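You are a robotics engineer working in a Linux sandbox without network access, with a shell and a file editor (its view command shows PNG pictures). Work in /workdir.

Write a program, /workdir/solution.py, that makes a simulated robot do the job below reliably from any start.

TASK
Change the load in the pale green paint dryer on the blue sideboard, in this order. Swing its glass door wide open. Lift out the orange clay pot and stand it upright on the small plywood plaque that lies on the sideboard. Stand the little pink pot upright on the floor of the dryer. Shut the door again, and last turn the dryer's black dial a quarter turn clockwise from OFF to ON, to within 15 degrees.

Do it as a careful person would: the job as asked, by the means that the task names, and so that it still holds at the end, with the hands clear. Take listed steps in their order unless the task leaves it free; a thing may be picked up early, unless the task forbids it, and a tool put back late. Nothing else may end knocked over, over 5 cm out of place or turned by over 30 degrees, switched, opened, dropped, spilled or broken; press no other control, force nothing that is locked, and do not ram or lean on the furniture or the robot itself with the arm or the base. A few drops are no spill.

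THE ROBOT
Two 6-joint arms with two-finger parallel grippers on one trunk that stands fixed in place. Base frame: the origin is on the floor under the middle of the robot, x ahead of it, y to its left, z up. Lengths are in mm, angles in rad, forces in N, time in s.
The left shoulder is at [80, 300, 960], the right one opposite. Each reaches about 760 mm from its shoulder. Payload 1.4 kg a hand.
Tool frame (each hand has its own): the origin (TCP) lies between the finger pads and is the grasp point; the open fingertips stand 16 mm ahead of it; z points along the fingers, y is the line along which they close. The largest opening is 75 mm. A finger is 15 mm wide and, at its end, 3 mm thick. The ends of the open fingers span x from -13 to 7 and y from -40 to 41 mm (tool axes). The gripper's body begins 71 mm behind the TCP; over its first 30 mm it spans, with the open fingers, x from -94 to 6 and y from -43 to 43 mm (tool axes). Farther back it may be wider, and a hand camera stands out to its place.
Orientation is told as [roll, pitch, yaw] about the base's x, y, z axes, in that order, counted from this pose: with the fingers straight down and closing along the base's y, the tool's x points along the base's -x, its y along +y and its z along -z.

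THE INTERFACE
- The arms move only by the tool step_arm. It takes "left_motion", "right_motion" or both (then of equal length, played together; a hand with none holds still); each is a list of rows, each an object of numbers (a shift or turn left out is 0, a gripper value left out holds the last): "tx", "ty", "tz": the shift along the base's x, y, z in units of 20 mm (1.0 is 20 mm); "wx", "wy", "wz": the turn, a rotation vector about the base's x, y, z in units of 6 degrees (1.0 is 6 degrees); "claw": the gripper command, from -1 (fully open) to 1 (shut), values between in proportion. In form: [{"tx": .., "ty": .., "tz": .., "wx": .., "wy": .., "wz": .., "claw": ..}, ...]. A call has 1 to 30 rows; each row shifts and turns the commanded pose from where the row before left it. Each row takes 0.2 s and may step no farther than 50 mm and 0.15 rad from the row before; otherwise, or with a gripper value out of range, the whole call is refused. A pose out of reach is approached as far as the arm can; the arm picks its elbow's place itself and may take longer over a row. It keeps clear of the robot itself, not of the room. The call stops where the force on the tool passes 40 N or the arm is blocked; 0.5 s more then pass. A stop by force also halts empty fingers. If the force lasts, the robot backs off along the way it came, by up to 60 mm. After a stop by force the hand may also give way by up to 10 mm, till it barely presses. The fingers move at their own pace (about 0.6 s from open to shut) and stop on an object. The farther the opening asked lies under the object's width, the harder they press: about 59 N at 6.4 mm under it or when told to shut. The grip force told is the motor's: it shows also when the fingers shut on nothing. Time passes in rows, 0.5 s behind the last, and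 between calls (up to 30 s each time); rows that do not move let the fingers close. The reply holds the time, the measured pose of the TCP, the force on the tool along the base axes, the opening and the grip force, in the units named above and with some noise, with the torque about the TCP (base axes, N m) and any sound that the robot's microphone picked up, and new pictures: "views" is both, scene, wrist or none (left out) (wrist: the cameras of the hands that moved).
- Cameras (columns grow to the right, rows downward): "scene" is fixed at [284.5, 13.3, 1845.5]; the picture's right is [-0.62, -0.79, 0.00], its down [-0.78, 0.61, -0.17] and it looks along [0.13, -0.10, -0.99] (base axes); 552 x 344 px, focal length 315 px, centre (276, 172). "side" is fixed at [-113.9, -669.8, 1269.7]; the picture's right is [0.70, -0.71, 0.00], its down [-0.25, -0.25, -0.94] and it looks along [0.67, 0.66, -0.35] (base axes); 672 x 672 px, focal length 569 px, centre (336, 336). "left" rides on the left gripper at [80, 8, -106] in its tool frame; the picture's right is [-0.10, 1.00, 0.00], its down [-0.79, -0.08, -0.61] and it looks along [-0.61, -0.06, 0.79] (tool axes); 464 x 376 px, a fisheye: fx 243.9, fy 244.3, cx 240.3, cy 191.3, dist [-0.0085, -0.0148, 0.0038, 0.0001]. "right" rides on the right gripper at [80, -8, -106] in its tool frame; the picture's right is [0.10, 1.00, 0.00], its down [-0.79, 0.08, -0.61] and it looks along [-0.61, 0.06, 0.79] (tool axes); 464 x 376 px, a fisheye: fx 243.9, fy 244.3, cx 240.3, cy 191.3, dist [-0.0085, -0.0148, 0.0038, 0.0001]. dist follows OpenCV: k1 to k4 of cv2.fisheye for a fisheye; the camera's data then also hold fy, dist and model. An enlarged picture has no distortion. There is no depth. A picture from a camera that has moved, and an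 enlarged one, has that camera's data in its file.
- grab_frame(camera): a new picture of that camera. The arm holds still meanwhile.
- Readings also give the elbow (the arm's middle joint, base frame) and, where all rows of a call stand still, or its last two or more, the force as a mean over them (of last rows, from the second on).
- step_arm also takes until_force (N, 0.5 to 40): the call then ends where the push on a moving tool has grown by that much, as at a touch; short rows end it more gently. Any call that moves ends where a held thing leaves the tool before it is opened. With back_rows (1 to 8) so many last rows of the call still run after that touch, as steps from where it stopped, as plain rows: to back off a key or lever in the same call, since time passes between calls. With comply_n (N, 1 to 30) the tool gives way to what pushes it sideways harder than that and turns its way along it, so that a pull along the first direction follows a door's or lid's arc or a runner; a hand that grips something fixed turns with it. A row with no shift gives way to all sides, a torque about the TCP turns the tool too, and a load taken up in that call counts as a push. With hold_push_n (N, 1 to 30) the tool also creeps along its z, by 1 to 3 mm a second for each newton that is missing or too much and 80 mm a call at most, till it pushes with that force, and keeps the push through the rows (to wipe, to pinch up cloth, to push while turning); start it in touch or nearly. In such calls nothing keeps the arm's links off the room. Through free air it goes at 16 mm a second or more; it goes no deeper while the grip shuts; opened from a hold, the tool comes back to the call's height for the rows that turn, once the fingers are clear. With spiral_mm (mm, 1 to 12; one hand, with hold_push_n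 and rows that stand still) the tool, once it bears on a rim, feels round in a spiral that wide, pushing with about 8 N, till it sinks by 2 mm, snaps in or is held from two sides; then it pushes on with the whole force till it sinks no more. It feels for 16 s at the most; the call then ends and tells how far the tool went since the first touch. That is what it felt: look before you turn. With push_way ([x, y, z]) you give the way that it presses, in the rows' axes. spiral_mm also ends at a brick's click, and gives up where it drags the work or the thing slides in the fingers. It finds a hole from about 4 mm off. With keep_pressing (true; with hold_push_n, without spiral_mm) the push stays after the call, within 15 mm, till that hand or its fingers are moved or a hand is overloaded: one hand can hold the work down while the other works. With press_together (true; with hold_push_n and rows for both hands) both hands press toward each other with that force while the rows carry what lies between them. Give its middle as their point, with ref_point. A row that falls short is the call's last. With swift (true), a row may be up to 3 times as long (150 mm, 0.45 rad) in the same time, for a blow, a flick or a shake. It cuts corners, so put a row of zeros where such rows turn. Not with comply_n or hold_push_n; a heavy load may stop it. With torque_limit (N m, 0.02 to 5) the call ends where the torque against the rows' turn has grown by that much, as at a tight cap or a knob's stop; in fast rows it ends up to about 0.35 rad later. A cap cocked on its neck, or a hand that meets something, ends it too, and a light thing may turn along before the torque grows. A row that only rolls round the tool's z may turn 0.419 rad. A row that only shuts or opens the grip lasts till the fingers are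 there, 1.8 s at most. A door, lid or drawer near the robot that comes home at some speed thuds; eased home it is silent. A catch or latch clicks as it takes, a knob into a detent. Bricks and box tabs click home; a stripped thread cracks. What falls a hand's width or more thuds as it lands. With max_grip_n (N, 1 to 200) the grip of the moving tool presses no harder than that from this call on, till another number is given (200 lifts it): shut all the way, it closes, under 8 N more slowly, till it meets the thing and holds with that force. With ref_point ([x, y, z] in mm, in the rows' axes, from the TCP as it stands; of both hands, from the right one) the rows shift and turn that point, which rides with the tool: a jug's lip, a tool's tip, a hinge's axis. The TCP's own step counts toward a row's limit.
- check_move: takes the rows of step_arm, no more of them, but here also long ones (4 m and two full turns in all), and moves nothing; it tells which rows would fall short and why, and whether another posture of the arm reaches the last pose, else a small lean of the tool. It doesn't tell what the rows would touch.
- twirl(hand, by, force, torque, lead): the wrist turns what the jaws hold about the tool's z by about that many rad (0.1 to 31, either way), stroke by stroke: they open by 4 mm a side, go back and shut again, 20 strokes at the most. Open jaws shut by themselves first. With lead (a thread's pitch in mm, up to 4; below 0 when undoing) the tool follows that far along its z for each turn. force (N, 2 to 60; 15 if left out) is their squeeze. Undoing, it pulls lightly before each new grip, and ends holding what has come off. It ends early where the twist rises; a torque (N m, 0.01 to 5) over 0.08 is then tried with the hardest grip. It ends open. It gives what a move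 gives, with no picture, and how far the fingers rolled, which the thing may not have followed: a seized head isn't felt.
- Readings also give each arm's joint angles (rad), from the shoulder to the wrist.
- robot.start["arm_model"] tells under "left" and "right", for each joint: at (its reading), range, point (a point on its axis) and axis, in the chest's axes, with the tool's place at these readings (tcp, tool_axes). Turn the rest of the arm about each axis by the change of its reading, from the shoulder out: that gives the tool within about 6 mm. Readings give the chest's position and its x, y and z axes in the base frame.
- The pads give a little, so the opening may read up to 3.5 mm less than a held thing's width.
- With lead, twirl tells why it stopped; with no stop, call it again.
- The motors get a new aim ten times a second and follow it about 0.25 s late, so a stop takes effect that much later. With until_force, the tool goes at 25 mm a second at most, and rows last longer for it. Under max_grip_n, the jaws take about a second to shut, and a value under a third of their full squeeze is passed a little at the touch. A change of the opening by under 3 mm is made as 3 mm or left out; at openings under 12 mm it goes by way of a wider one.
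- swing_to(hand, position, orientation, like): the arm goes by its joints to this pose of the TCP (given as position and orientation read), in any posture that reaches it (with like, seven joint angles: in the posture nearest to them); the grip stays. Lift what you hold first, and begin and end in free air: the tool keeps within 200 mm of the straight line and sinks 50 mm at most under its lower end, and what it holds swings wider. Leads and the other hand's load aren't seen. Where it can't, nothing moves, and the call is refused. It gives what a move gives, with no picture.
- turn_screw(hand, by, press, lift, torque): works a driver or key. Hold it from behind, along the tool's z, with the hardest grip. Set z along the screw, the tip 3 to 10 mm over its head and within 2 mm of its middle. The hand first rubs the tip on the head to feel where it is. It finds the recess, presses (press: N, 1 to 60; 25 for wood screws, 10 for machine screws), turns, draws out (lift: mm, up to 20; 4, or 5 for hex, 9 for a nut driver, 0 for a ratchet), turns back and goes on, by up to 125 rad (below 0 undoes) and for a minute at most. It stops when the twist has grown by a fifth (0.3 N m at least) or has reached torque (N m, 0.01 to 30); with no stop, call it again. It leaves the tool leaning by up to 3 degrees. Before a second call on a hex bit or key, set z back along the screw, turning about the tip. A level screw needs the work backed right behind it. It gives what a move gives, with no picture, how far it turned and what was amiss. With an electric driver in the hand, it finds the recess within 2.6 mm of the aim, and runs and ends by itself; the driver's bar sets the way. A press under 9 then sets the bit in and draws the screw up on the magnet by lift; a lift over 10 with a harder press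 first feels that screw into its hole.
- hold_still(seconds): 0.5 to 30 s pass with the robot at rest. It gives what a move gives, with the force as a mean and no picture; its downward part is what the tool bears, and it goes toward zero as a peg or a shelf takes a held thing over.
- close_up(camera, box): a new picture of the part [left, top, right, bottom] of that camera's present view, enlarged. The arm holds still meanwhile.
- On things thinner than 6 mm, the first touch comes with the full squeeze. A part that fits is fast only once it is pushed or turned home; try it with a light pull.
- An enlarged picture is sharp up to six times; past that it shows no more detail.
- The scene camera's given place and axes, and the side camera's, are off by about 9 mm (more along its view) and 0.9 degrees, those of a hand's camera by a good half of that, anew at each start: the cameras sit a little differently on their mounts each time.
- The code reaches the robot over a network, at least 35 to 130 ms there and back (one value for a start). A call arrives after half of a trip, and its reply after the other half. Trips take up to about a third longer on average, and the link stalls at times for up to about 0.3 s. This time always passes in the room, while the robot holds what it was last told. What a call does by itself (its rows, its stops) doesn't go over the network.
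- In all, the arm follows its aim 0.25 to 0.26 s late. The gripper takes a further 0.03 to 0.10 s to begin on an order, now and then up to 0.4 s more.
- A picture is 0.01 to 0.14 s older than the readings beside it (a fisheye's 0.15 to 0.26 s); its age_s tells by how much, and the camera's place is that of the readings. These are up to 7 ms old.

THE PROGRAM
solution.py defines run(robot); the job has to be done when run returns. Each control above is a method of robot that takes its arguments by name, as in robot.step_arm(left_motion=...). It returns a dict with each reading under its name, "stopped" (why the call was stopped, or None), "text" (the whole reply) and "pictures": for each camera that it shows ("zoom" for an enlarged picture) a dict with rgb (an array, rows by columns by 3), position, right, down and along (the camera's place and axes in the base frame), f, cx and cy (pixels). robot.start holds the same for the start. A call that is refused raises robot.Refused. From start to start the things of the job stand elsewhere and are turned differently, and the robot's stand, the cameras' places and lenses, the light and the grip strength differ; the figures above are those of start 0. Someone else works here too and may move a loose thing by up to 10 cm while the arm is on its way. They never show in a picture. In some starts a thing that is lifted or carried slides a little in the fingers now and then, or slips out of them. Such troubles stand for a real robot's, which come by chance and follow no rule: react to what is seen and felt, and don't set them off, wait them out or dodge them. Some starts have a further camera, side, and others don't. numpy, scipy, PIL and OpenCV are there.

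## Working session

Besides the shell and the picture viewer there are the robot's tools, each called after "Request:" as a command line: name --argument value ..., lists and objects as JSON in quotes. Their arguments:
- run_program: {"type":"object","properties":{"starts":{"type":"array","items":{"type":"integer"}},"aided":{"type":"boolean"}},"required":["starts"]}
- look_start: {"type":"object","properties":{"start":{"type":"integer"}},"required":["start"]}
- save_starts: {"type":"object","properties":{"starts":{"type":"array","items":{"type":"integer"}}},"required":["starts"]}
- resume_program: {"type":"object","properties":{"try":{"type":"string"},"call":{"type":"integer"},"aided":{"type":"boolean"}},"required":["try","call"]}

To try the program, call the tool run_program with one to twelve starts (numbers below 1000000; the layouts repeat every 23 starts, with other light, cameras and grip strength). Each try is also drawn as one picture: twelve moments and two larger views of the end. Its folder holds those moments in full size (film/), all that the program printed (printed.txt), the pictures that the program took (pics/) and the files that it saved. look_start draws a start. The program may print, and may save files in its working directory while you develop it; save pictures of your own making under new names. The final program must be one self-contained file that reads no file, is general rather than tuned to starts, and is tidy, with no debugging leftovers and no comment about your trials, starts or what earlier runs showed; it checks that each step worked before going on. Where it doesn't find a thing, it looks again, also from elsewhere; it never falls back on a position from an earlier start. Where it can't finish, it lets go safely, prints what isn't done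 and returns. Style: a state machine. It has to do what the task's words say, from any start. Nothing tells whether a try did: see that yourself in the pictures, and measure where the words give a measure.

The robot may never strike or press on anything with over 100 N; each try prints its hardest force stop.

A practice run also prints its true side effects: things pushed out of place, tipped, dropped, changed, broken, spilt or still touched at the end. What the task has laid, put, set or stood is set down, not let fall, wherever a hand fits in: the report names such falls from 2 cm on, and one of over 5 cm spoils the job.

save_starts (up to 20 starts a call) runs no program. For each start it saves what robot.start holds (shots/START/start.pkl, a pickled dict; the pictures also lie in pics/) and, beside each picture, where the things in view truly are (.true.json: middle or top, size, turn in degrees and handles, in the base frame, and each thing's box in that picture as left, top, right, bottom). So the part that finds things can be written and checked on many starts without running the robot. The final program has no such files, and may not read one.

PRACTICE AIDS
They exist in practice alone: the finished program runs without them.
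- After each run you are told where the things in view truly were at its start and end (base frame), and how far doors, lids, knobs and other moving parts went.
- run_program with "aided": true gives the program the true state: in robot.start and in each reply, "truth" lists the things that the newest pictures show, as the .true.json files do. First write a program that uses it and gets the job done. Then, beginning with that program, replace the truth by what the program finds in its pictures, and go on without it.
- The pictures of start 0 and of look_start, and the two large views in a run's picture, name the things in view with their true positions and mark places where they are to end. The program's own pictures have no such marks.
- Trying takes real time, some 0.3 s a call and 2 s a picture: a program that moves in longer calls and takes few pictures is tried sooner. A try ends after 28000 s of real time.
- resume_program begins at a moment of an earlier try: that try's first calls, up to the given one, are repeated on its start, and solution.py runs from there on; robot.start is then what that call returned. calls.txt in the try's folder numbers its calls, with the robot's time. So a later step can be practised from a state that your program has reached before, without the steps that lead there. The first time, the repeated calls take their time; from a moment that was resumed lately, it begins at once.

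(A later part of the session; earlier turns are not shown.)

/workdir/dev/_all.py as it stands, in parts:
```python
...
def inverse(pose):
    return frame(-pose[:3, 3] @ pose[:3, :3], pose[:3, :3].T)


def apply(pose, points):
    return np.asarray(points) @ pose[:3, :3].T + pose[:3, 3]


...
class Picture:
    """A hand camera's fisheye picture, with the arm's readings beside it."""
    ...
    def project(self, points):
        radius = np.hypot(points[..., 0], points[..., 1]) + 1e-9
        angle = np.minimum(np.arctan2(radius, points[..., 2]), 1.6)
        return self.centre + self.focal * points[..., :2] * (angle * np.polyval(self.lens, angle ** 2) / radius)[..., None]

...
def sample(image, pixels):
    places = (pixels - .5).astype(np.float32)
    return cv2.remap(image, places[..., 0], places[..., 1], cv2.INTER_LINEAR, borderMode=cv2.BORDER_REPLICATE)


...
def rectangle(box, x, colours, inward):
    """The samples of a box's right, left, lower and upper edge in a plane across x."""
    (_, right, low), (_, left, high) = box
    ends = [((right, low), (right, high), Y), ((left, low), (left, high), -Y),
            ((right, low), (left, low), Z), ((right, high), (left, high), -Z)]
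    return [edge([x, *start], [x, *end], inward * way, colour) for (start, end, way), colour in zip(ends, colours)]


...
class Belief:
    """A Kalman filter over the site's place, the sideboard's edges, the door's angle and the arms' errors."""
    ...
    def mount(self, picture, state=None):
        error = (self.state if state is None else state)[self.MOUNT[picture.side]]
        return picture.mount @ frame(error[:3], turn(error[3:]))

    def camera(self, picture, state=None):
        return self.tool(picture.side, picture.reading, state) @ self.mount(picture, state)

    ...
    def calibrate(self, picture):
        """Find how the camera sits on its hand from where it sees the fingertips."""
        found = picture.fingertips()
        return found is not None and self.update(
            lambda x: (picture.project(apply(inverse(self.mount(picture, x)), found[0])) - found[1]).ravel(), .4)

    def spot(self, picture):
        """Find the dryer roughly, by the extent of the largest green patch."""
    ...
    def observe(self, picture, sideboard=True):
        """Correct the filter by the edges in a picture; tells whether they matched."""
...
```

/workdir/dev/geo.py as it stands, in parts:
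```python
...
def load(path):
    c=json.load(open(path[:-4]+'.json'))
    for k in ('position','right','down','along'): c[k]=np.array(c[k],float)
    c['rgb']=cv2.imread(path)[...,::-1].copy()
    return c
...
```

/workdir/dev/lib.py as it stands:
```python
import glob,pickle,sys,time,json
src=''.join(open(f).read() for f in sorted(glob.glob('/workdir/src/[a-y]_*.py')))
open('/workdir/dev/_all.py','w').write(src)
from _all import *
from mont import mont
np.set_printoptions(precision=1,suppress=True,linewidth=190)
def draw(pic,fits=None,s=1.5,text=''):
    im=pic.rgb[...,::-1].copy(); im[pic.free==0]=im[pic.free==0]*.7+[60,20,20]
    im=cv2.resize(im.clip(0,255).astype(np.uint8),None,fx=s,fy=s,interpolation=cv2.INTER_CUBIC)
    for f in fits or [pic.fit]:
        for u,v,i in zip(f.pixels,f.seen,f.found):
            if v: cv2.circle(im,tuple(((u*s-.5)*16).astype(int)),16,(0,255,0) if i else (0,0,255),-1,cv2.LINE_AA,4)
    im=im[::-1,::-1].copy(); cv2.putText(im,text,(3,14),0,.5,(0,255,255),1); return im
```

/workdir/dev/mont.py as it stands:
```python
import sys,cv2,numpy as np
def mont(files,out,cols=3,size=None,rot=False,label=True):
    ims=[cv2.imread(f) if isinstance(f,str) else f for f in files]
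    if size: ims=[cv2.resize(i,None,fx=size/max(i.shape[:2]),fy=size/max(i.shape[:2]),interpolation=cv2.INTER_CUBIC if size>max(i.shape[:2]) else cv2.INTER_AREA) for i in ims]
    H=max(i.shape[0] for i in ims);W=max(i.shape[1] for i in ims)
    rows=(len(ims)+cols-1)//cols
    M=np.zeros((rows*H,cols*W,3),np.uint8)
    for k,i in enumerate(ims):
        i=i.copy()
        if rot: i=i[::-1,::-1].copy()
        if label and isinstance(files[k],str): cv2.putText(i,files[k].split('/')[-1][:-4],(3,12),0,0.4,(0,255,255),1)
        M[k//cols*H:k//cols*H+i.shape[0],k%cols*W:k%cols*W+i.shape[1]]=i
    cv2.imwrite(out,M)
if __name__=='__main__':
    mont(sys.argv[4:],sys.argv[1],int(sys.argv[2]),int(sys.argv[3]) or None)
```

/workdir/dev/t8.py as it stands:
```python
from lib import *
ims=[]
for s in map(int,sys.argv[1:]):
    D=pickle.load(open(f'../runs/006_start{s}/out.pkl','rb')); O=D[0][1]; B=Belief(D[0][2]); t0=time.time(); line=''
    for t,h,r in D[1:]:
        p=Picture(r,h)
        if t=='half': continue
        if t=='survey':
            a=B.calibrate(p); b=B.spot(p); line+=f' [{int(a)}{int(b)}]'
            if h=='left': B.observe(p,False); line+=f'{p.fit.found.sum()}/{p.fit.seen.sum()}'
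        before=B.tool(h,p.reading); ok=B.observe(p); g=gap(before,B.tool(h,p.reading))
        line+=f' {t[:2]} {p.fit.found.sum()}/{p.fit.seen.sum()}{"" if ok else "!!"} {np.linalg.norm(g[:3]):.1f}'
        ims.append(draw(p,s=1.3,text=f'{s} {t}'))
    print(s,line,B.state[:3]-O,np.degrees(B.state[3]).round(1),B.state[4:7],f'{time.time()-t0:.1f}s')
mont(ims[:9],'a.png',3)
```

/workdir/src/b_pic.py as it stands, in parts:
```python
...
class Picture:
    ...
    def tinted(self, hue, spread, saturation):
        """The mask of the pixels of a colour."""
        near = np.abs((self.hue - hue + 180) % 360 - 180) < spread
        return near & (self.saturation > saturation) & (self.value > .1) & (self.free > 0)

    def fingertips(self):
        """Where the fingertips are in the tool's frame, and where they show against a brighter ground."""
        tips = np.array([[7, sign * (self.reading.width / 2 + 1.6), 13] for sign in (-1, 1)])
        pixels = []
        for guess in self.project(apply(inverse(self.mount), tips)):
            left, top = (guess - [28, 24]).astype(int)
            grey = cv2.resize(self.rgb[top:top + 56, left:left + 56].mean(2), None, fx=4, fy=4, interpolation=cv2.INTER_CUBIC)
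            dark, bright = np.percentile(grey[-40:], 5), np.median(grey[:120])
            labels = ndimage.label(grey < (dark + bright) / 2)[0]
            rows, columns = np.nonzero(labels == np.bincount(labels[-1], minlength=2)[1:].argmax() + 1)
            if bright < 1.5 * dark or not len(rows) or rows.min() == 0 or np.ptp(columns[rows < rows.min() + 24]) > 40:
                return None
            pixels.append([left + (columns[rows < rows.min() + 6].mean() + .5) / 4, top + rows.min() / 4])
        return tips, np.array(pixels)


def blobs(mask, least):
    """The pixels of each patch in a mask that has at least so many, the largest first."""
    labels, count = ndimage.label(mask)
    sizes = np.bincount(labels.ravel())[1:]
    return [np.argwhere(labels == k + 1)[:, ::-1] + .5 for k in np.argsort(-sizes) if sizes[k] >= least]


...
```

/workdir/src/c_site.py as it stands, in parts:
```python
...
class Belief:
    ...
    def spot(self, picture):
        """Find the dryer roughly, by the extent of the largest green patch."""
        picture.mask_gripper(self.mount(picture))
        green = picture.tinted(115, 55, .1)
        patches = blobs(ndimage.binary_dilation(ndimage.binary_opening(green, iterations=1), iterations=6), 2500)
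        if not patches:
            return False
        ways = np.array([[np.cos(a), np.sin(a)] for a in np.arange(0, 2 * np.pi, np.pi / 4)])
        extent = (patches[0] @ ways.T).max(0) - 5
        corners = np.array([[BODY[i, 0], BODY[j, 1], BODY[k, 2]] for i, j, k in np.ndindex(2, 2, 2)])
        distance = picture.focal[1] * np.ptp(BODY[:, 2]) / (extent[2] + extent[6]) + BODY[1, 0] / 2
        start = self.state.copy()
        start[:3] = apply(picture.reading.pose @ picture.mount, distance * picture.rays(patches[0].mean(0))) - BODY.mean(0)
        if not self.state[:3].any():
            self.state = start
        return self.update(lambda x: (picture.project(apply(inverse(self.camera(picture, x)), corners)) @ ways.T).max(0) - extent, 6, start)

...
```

View /workdir/dev/a.png

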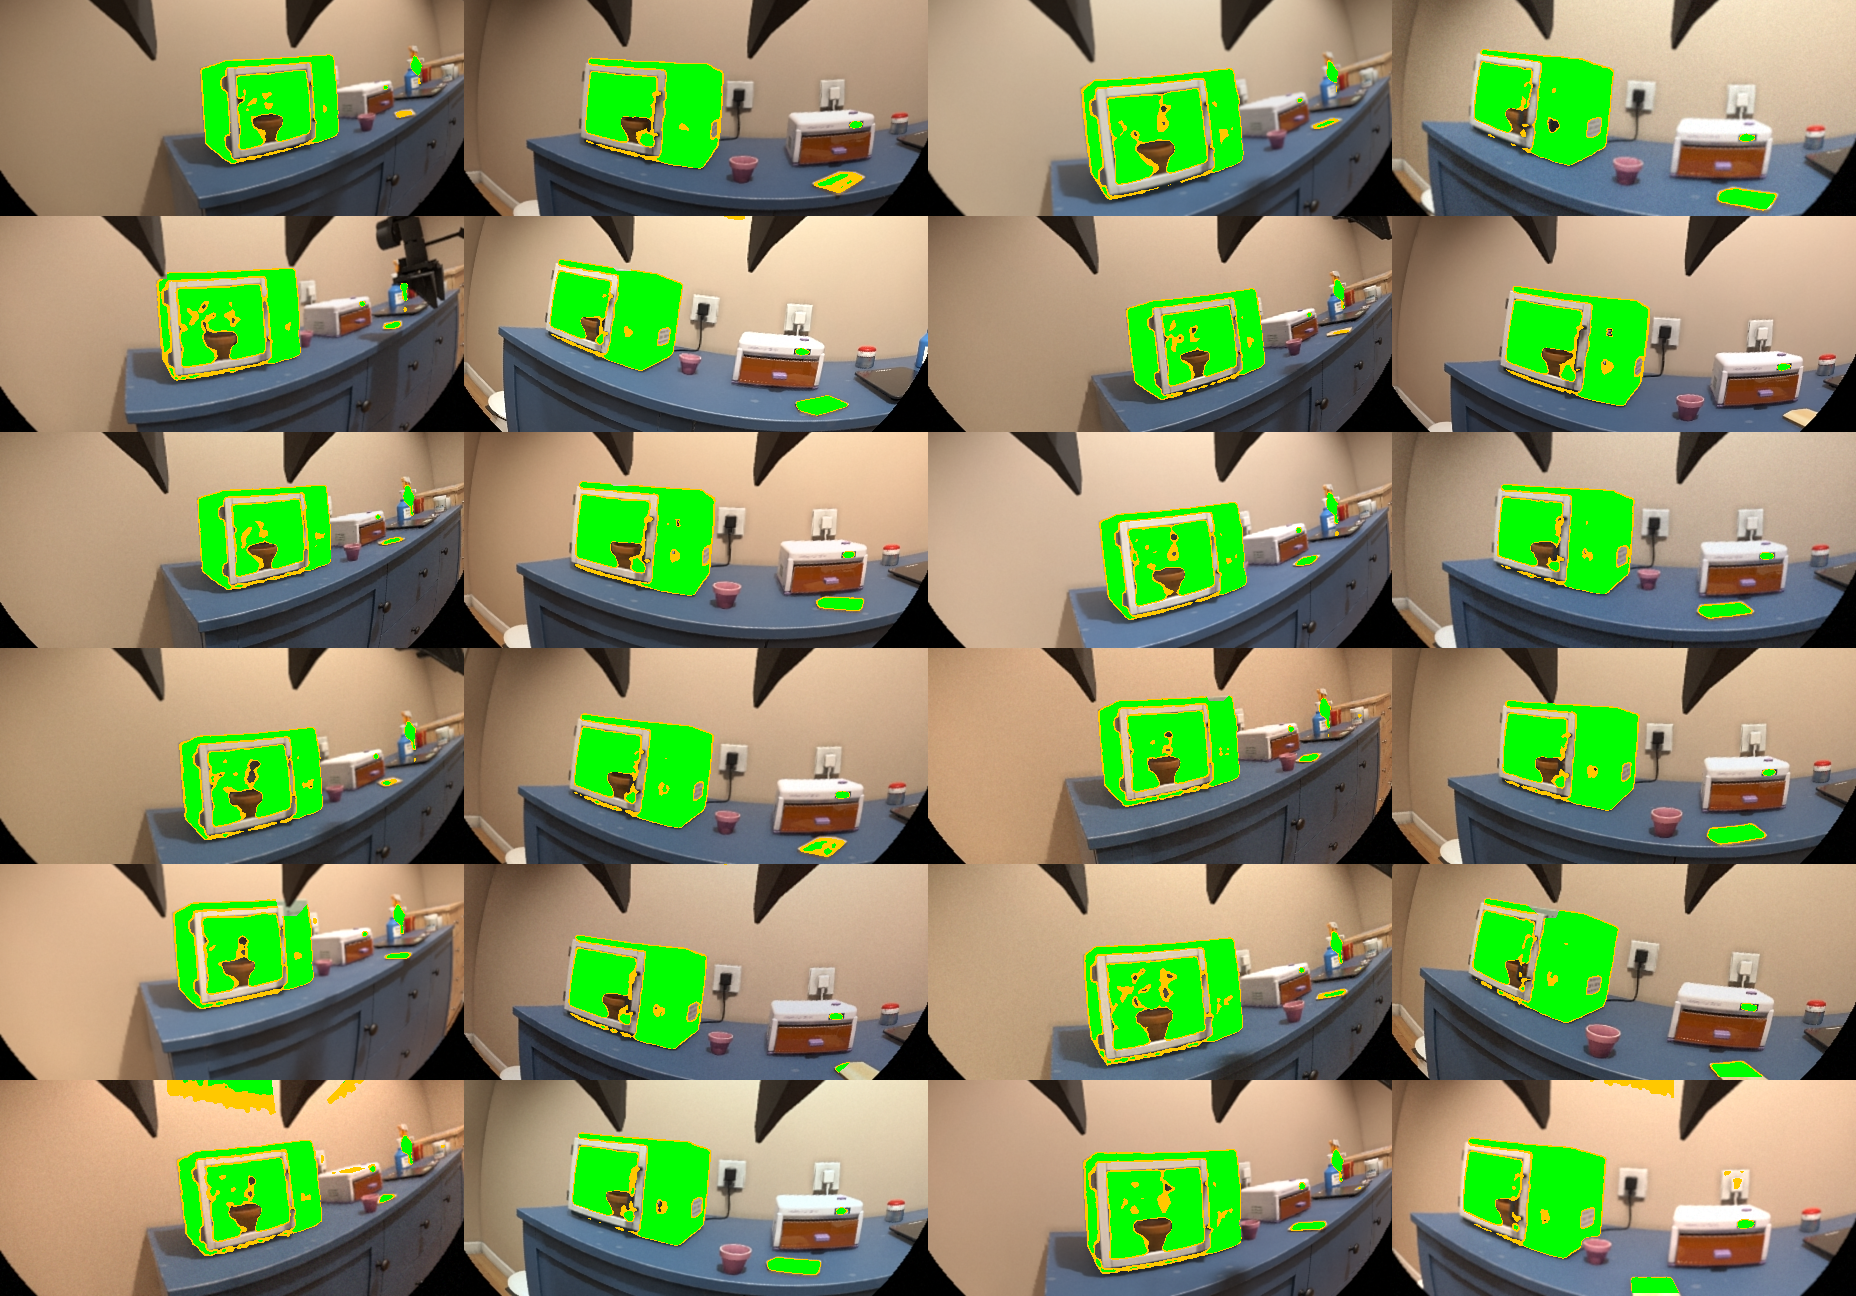

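```bash
cd /workdir/src && python - <<'E'
s=open('c_site.py').read()
s=s.replace("""        green = picture.tinted(115, 55, .1)
        patches = blobs(ndimage.binary_dilation(ndimage.binary_opening(green, iterations=1), iterations=6), 2500)
""","""        patches = blobs(ndimage.binary_dilation(ndimage.binary_opening(picture.greenish()), iterations=6), 2500)
""").replace("extent = (patches[0] @ ways.T).max(0) - 5","extent = (patches[0] @ ways.T).max(0) - [6, 4] * 4")
open('c_site.py','w').write(s)
s=open('b_pic.py').read()
s=s.replace('''    def fingertips(self):''','''    def greenish(self):
        """The mask of the pixels that are greener than the room, whatever the light's colour."""
        smooth = cv2.GaussianBlur(self.rgb, (0, 0), 1.5)
        green = smooth @ GREEN / (smooth @ BRIGHT + 20)
        return (green > np.median(green[self.free > 0]) + .07) & (smooth[..., 0] < 235) & (self.free > 0)

    def fingertips(self):''')
open('b_pic.py','w').write(s)
E
cd ../dev; python t8.py 11 0 1 2 3 4 5 6 7 8 9 10
```

```text
11  [11]269/273 su 392/410 1.4 [11] su 323/356 15.2 ha 183/206 9.1 to 203/234 6.5 pi 164/199 4.7 pl 208/243 3.4 di 141/173 6.0 [-5.8 -4.7 -0.8] -1.0 [-101.   346.4  196.2] 1.0s
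0  [11]262/269 su 414/433 2.6 [11] su 359/384 10.6 ha 165/181 8.2 to 310/326 4.6 pi 230/255 2.8 pl 176/206 2.3 di 177/199 4.6 [-12.8   4.1  -2. ] -0.2 [-101.7  346.9  195.6] 1.0s
1  [11]268/274 su 388/407 1.9 [11] su 330/365 19.3 ha 192/208 10.9 to 222/269 6.7 pi 224/260 2.8 pl 157/190 1.5 di 167/195 3.7 [-7.7 -4.5 -1.8] -0.9 [-101.1  348.2  196.1] 1.0s
2  [11]239/243 su 388/410 5.1 [11] su 364/387 10.8 ha 174/192 16.5 to 290/306 9.5 pi 138/161 10.2 pl 144/165 3.3 di 159/191 6.3 [-18.1   3.4  -3.5] 0.2 [-101.   338.7  194.9] 1.0s
3  [11]270/272 su 411/426 2.4 [11] su 320/346 16.7 ha 191/210 10.6 to 296/317 6.1 pi 168/197 1.3 pl 128/151 2.0 di 157/174 6.3 [ 0.6 -2.  -1.7] -0.3 [-101.3  345.9  195.7] 1.0s
4  [11]256/262 su 412/427 2.3 [11] su 362/386 18.9 ha 187/203 18.4 to 289/304 8.8 pi 222/243 3.4 pl 133/165 3.3 di 179/194 5.1 [-17.5   2.2  -2.1] 0.0 [-101.4  346.8  195.3] 1.0s
5  [11]271/274 su 408/422 2.1 [11] su 352/388 20.7 ha 171/189 8.7 to 280/307 6.0 pi 108/134 9.4 pl 153/183 3.8 di 154/179 4.6 [ -6.3 -10.2  -2.8] -1.5 [-101.6  345.2  195.9] 1.0s
6  [11]252/274 su 381/418 2.0 [11] su 334/357 11.0 ha 187/205 10.5 to 292/311 4.4 pi 177/203 6.4 pl 149/182 2.8 di 157/180 4.8 [ 0.3 -8.6 -3.3] -1.0 [-101.2  343.3  195.4] 1.0s
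7  [11]255/265 su 402/428 3.1 [01] su 363/388 14.4 ha 195/210 16.7 to 290/306 7.2 pi 234/260 3.6 pl 186/212 2.5 di 164/184 7.3 [-16.8   2.7  -4. ] -0.4 [-101.6  347.7  195.8] 1.0s
8  [11]252/254 su 395/415 3.4 [11] su 327/353 5.4 ha 188/214 22.0 to 281/313 5.3 pi 164/194 5.5 pl 132/167 2.1 di 152/178 3.3 [-16.9  30.2  -5.1] 2.7 [-101.7  345.   196.2] 1.0s
9  [11]263/272 su 388/407 1.4 [11] su 340/366 15.2 ha 204/219 8.1 to 256/278 10.0 pi 229/257 3.6 pl 167/205 3.1 di 153/179 6.2 [ -3.5 -17.3   0.8] -2.2 [-101.1  348.5  195.9] 1.0s
10  [11]239/273 su 387/434 2.2 [11] su 347/369 13.9 ha 168/207 6.9 to 271/296 5.5 pi 234/250 3.6 pl 175/191 1.9 di 156/177 5.5 [-12.1  -5.3  -4. ] -1.0 [-101.1  345.3  194.8] 1.0s
```

View /workdir/dev/a.png

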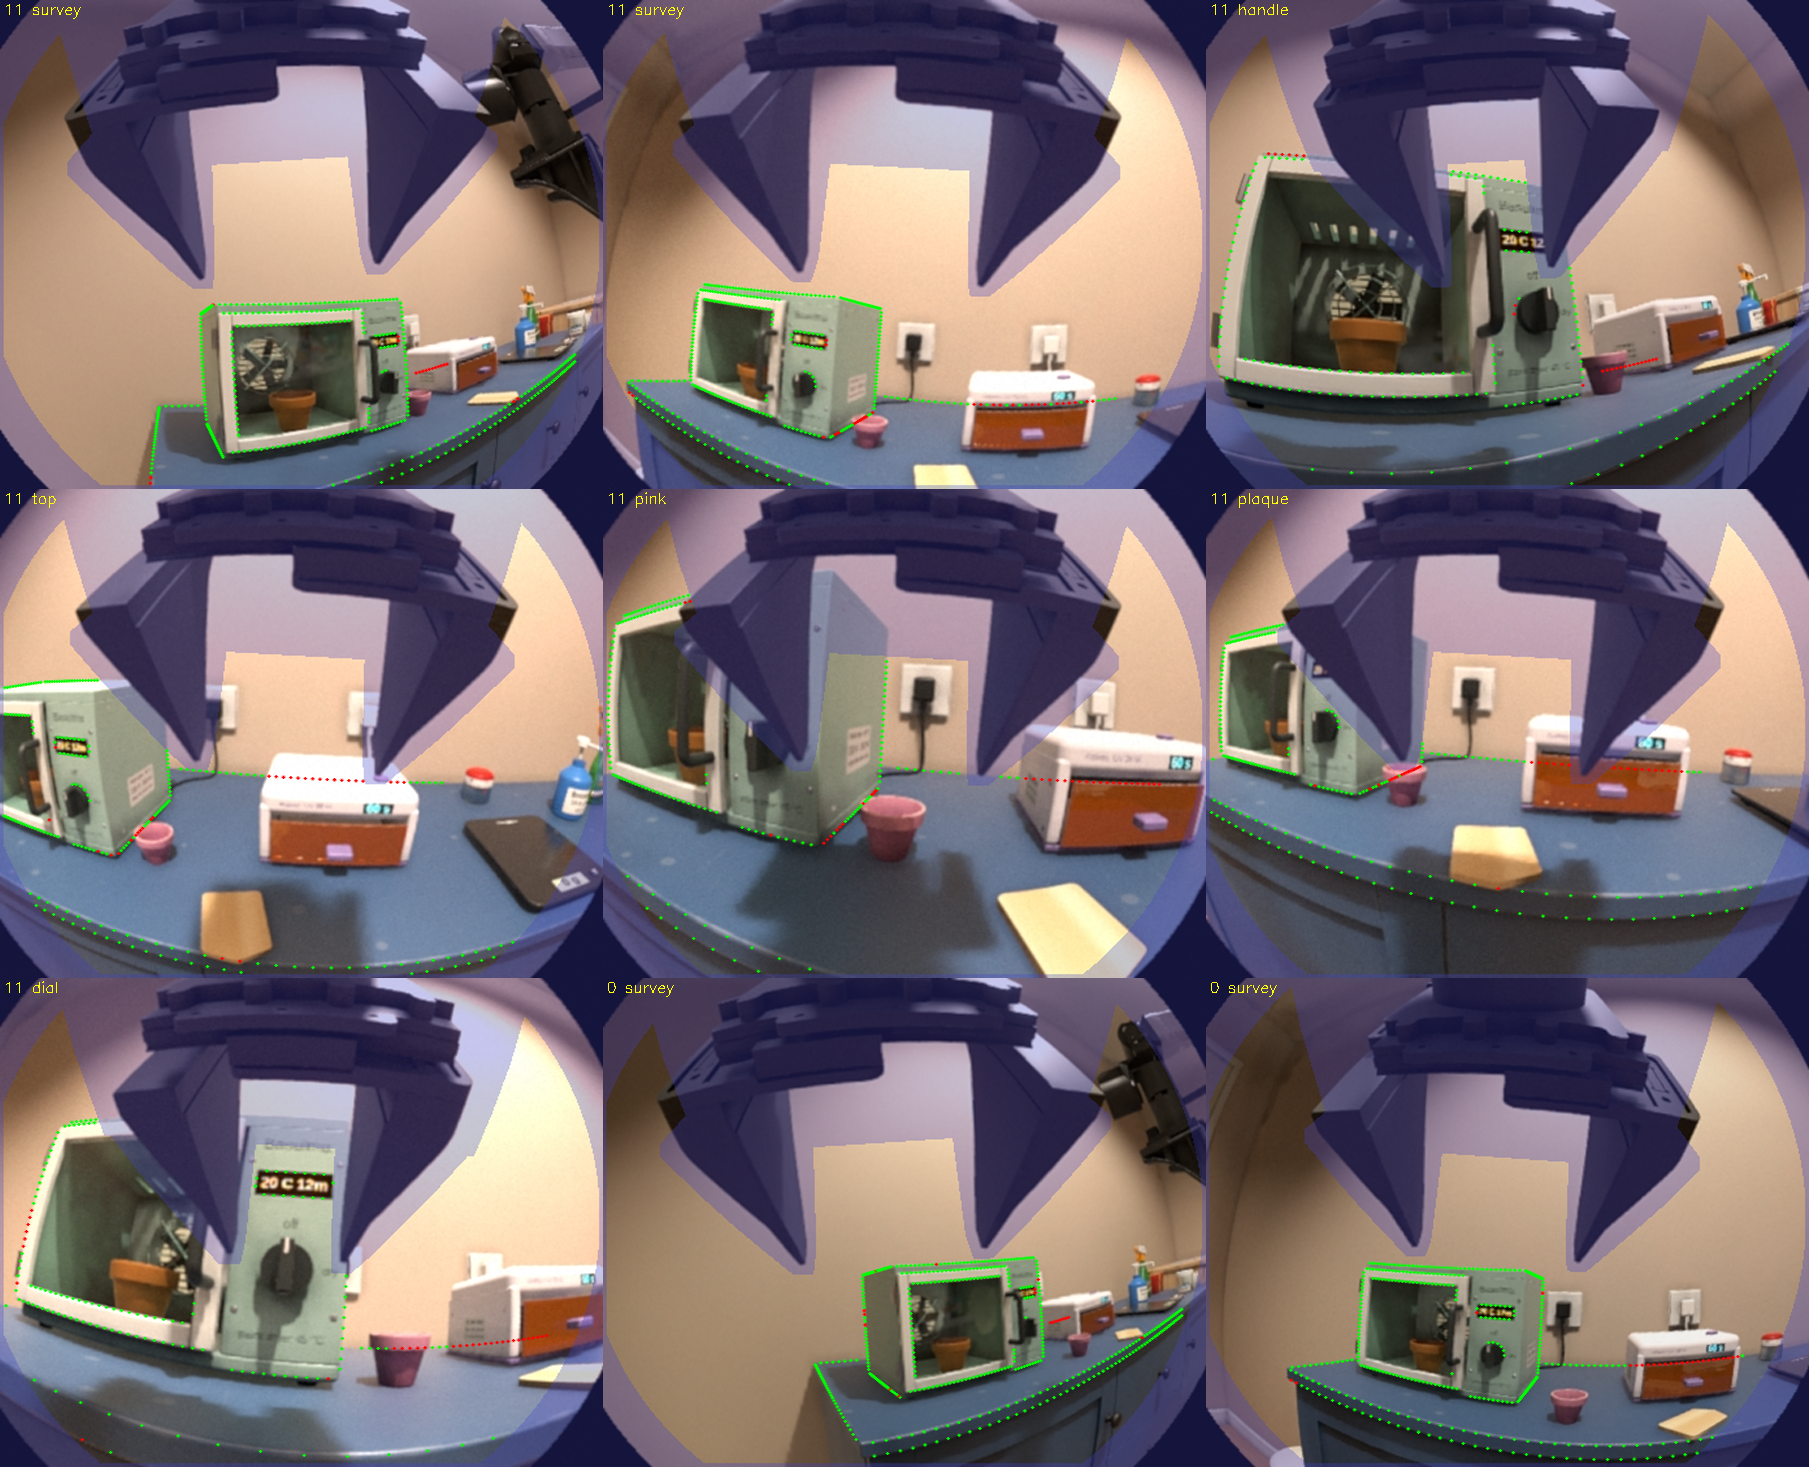

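```bash
cd /workdir/dev && cat > t10.py <<'E'
from lib import *
ims=[];ims2=[];LOOK=[]
for s in range(12):
    D=pickle.load(open(f'../runs/006_start{s}/out.pkl','rb')); O=D[0][1]; B=Belief(D[0][2]); T={t['name']:t for t in D[0][2]['truth']}
    line=''
    for t,h,r in D[1:]:
        p=Picture(r,h)
        if t=='half': continue
        if t=='survey':
            B.calibrate(p); B.spot(p)
            if h=='left': B.observe(p,False)
        B.observe(p); C=B.camera(p); V=inverse(C); LOOK.append((s,t,h,r,C,B.mount(p),T,O))
        def col(P):
            c=np.median(sample(p.rgb,p.project(apply(V,P))[None])[0],0); h_=cv2.cvtColor((c[None,None]/255).astype(np.float32),cv2.COLOR_RGB2HSV)[0,0]; return f'{h_[0]:4.0f} {h_[1]:.2f} {h_[2]:.2f} |'
        G=np.random.default_rng(0).uniform(-1,1,(50,3))
        pk=np.array(T['painted mini pot']['centre'])-O; pl=np.array(T['spare plaque']['centre'])-O
        def crop(P,n=50):
            u=p.project(apply(V,P)); return cv2.resize(cv2.getRectSubPix(p.rgb,(2*n,2*n),tuple(u-.5)),(300,300),interpolation=cv2.INTER_CUBIC).clip(0,255).astype(np.uint8)[::-1,::-1,::-1]
        if t=='handle': line+=' clay'+col([50,0,48]+G*15)+' frame'+col([-10,0,29]+G*[0,60,4]); ims.append(crop([50,0,48]))
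        if t=='pink': line+=' pink'+col(pk+G*10); ims.append(crop(pk,40))
        if t=='plaque':
            line+=' plaque'+col(pl+G*[20,20,0])+' tray'+col([50,-430,35]+G*[0,40,15])+' blue'+col([-10,-250,0]+G*[50,150,0])
        if t=='top':
            a=np.radians(T['spare plaque']['yaw']); u,v=np.meshgrid(np.arange(-60,60,.4),np.arange(-60,60,.4))
            P=pl+[0,0,3]+u[...,None]*[np.cos(a),np.sin(a),0]-v[...,None]*np.array([-np.sin(a),np.cos(a),0])
            im=sample(p.rgb,p.project(apply(V,P))).astype(np.uint8)[...,::-1].copy(); cv2.rectangle(im,(35,75),(265,225),(0,0,255)); ims.append(im)
    print(s,line)
pickle.dump(LOOK,open('looks.pkl','wb'))
mont(ims[:24],'a.png',6)
E
python t10.py
```

```text
0  clay  31 0.74 0.32 | frame  36 0.14 0.72 | pink 350 0.49 0.27 | plaque  34 0.45 0.82 | tray  18 0.78 0.40 | blue 213 0.35 0.45 |
1  clay  32 0.71 0.31 | frame  49 0.07 0.71 | pink 353 0.42 0.32 | plaque  37 0.43 0.77 | tray  19 0.74 0.54 | blue 210 0.39 0.62 |
2  clay  30 0.73 0.36 | frame  34 0.14 0.82 | pink 350 0.43 0.35 | plaque  33 0.47 0.74 | tray  18 0.77 0.56 | blue 210 0.37 0.60 |
3  clay  31 0.74 0.33 | frame  34 0.12 0.75 | pink 347 0.48 0.31 | plaque  36 0.40 0.97 | tray  19 0.78 0.48 | blue 215 0.39 0.54 |
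4  clay  31 0.73 0.36 | frame  36 0.14 0.81 | pink 353 0.48 0.36 | plaque  38 0.43 0.98 | tray  18 0.78 0.62 | blue 213 0.31 0.62 |
5  clay  31 0.69 0.40 | frame  35 0.08 0.87 | pink 345 0.43 0.27 | plaque  34 0.43 0.63 | tray  20 0.75 0.49 | blue 213 0.40 0.59 |
6  clay  31 0.77 0.32 | frame  38 0.18 0.71 | pink 350 0.48 0.28 | plaque  33 0.50 0.85 | tray  20 0.82 0.54 | blue 211 0.33 0.57 |
7  clay  28 0.71 0.43 | frame  31 0.23 0.92 | pink 356 0.52 0.39 | plaque  34 0.45 0.73 | tray  21 0.85 0.45 | blue 210 0.33 0.47 |
8  clay  29 0.70 0.41 | frame  33 0.18 0.89 | pink 351 0.46 0.30 | plaque  41 0.33 0.87 | tray  18 0.80 0.47 | blue 214 0.35 0.50 |
9  clay  30 0.75 0.35 | frame  37 0.17 0.77 | pink 357 0.50 0.46 | plaque  35 0.44 0.88 | tray  20 0.80 0.51 | blue 211 0.28 0.53 |
10  clay  28 0.77 0.41 | frame  29 0.24 0.88 | pink 353 0.45 0.42 | plaque  38 0.40 0.71 | tray  19 0.74 0.47 | blue 209 0.39 0.54 |
11  clay  29 0.76 0.32 | frame  29 0.15 0.71 | pink 353 0.48 0.35 | plaque  34 0.47 0.96 | tray  17 0.78 0.58 | blue 215 0.30 0.61 |
```

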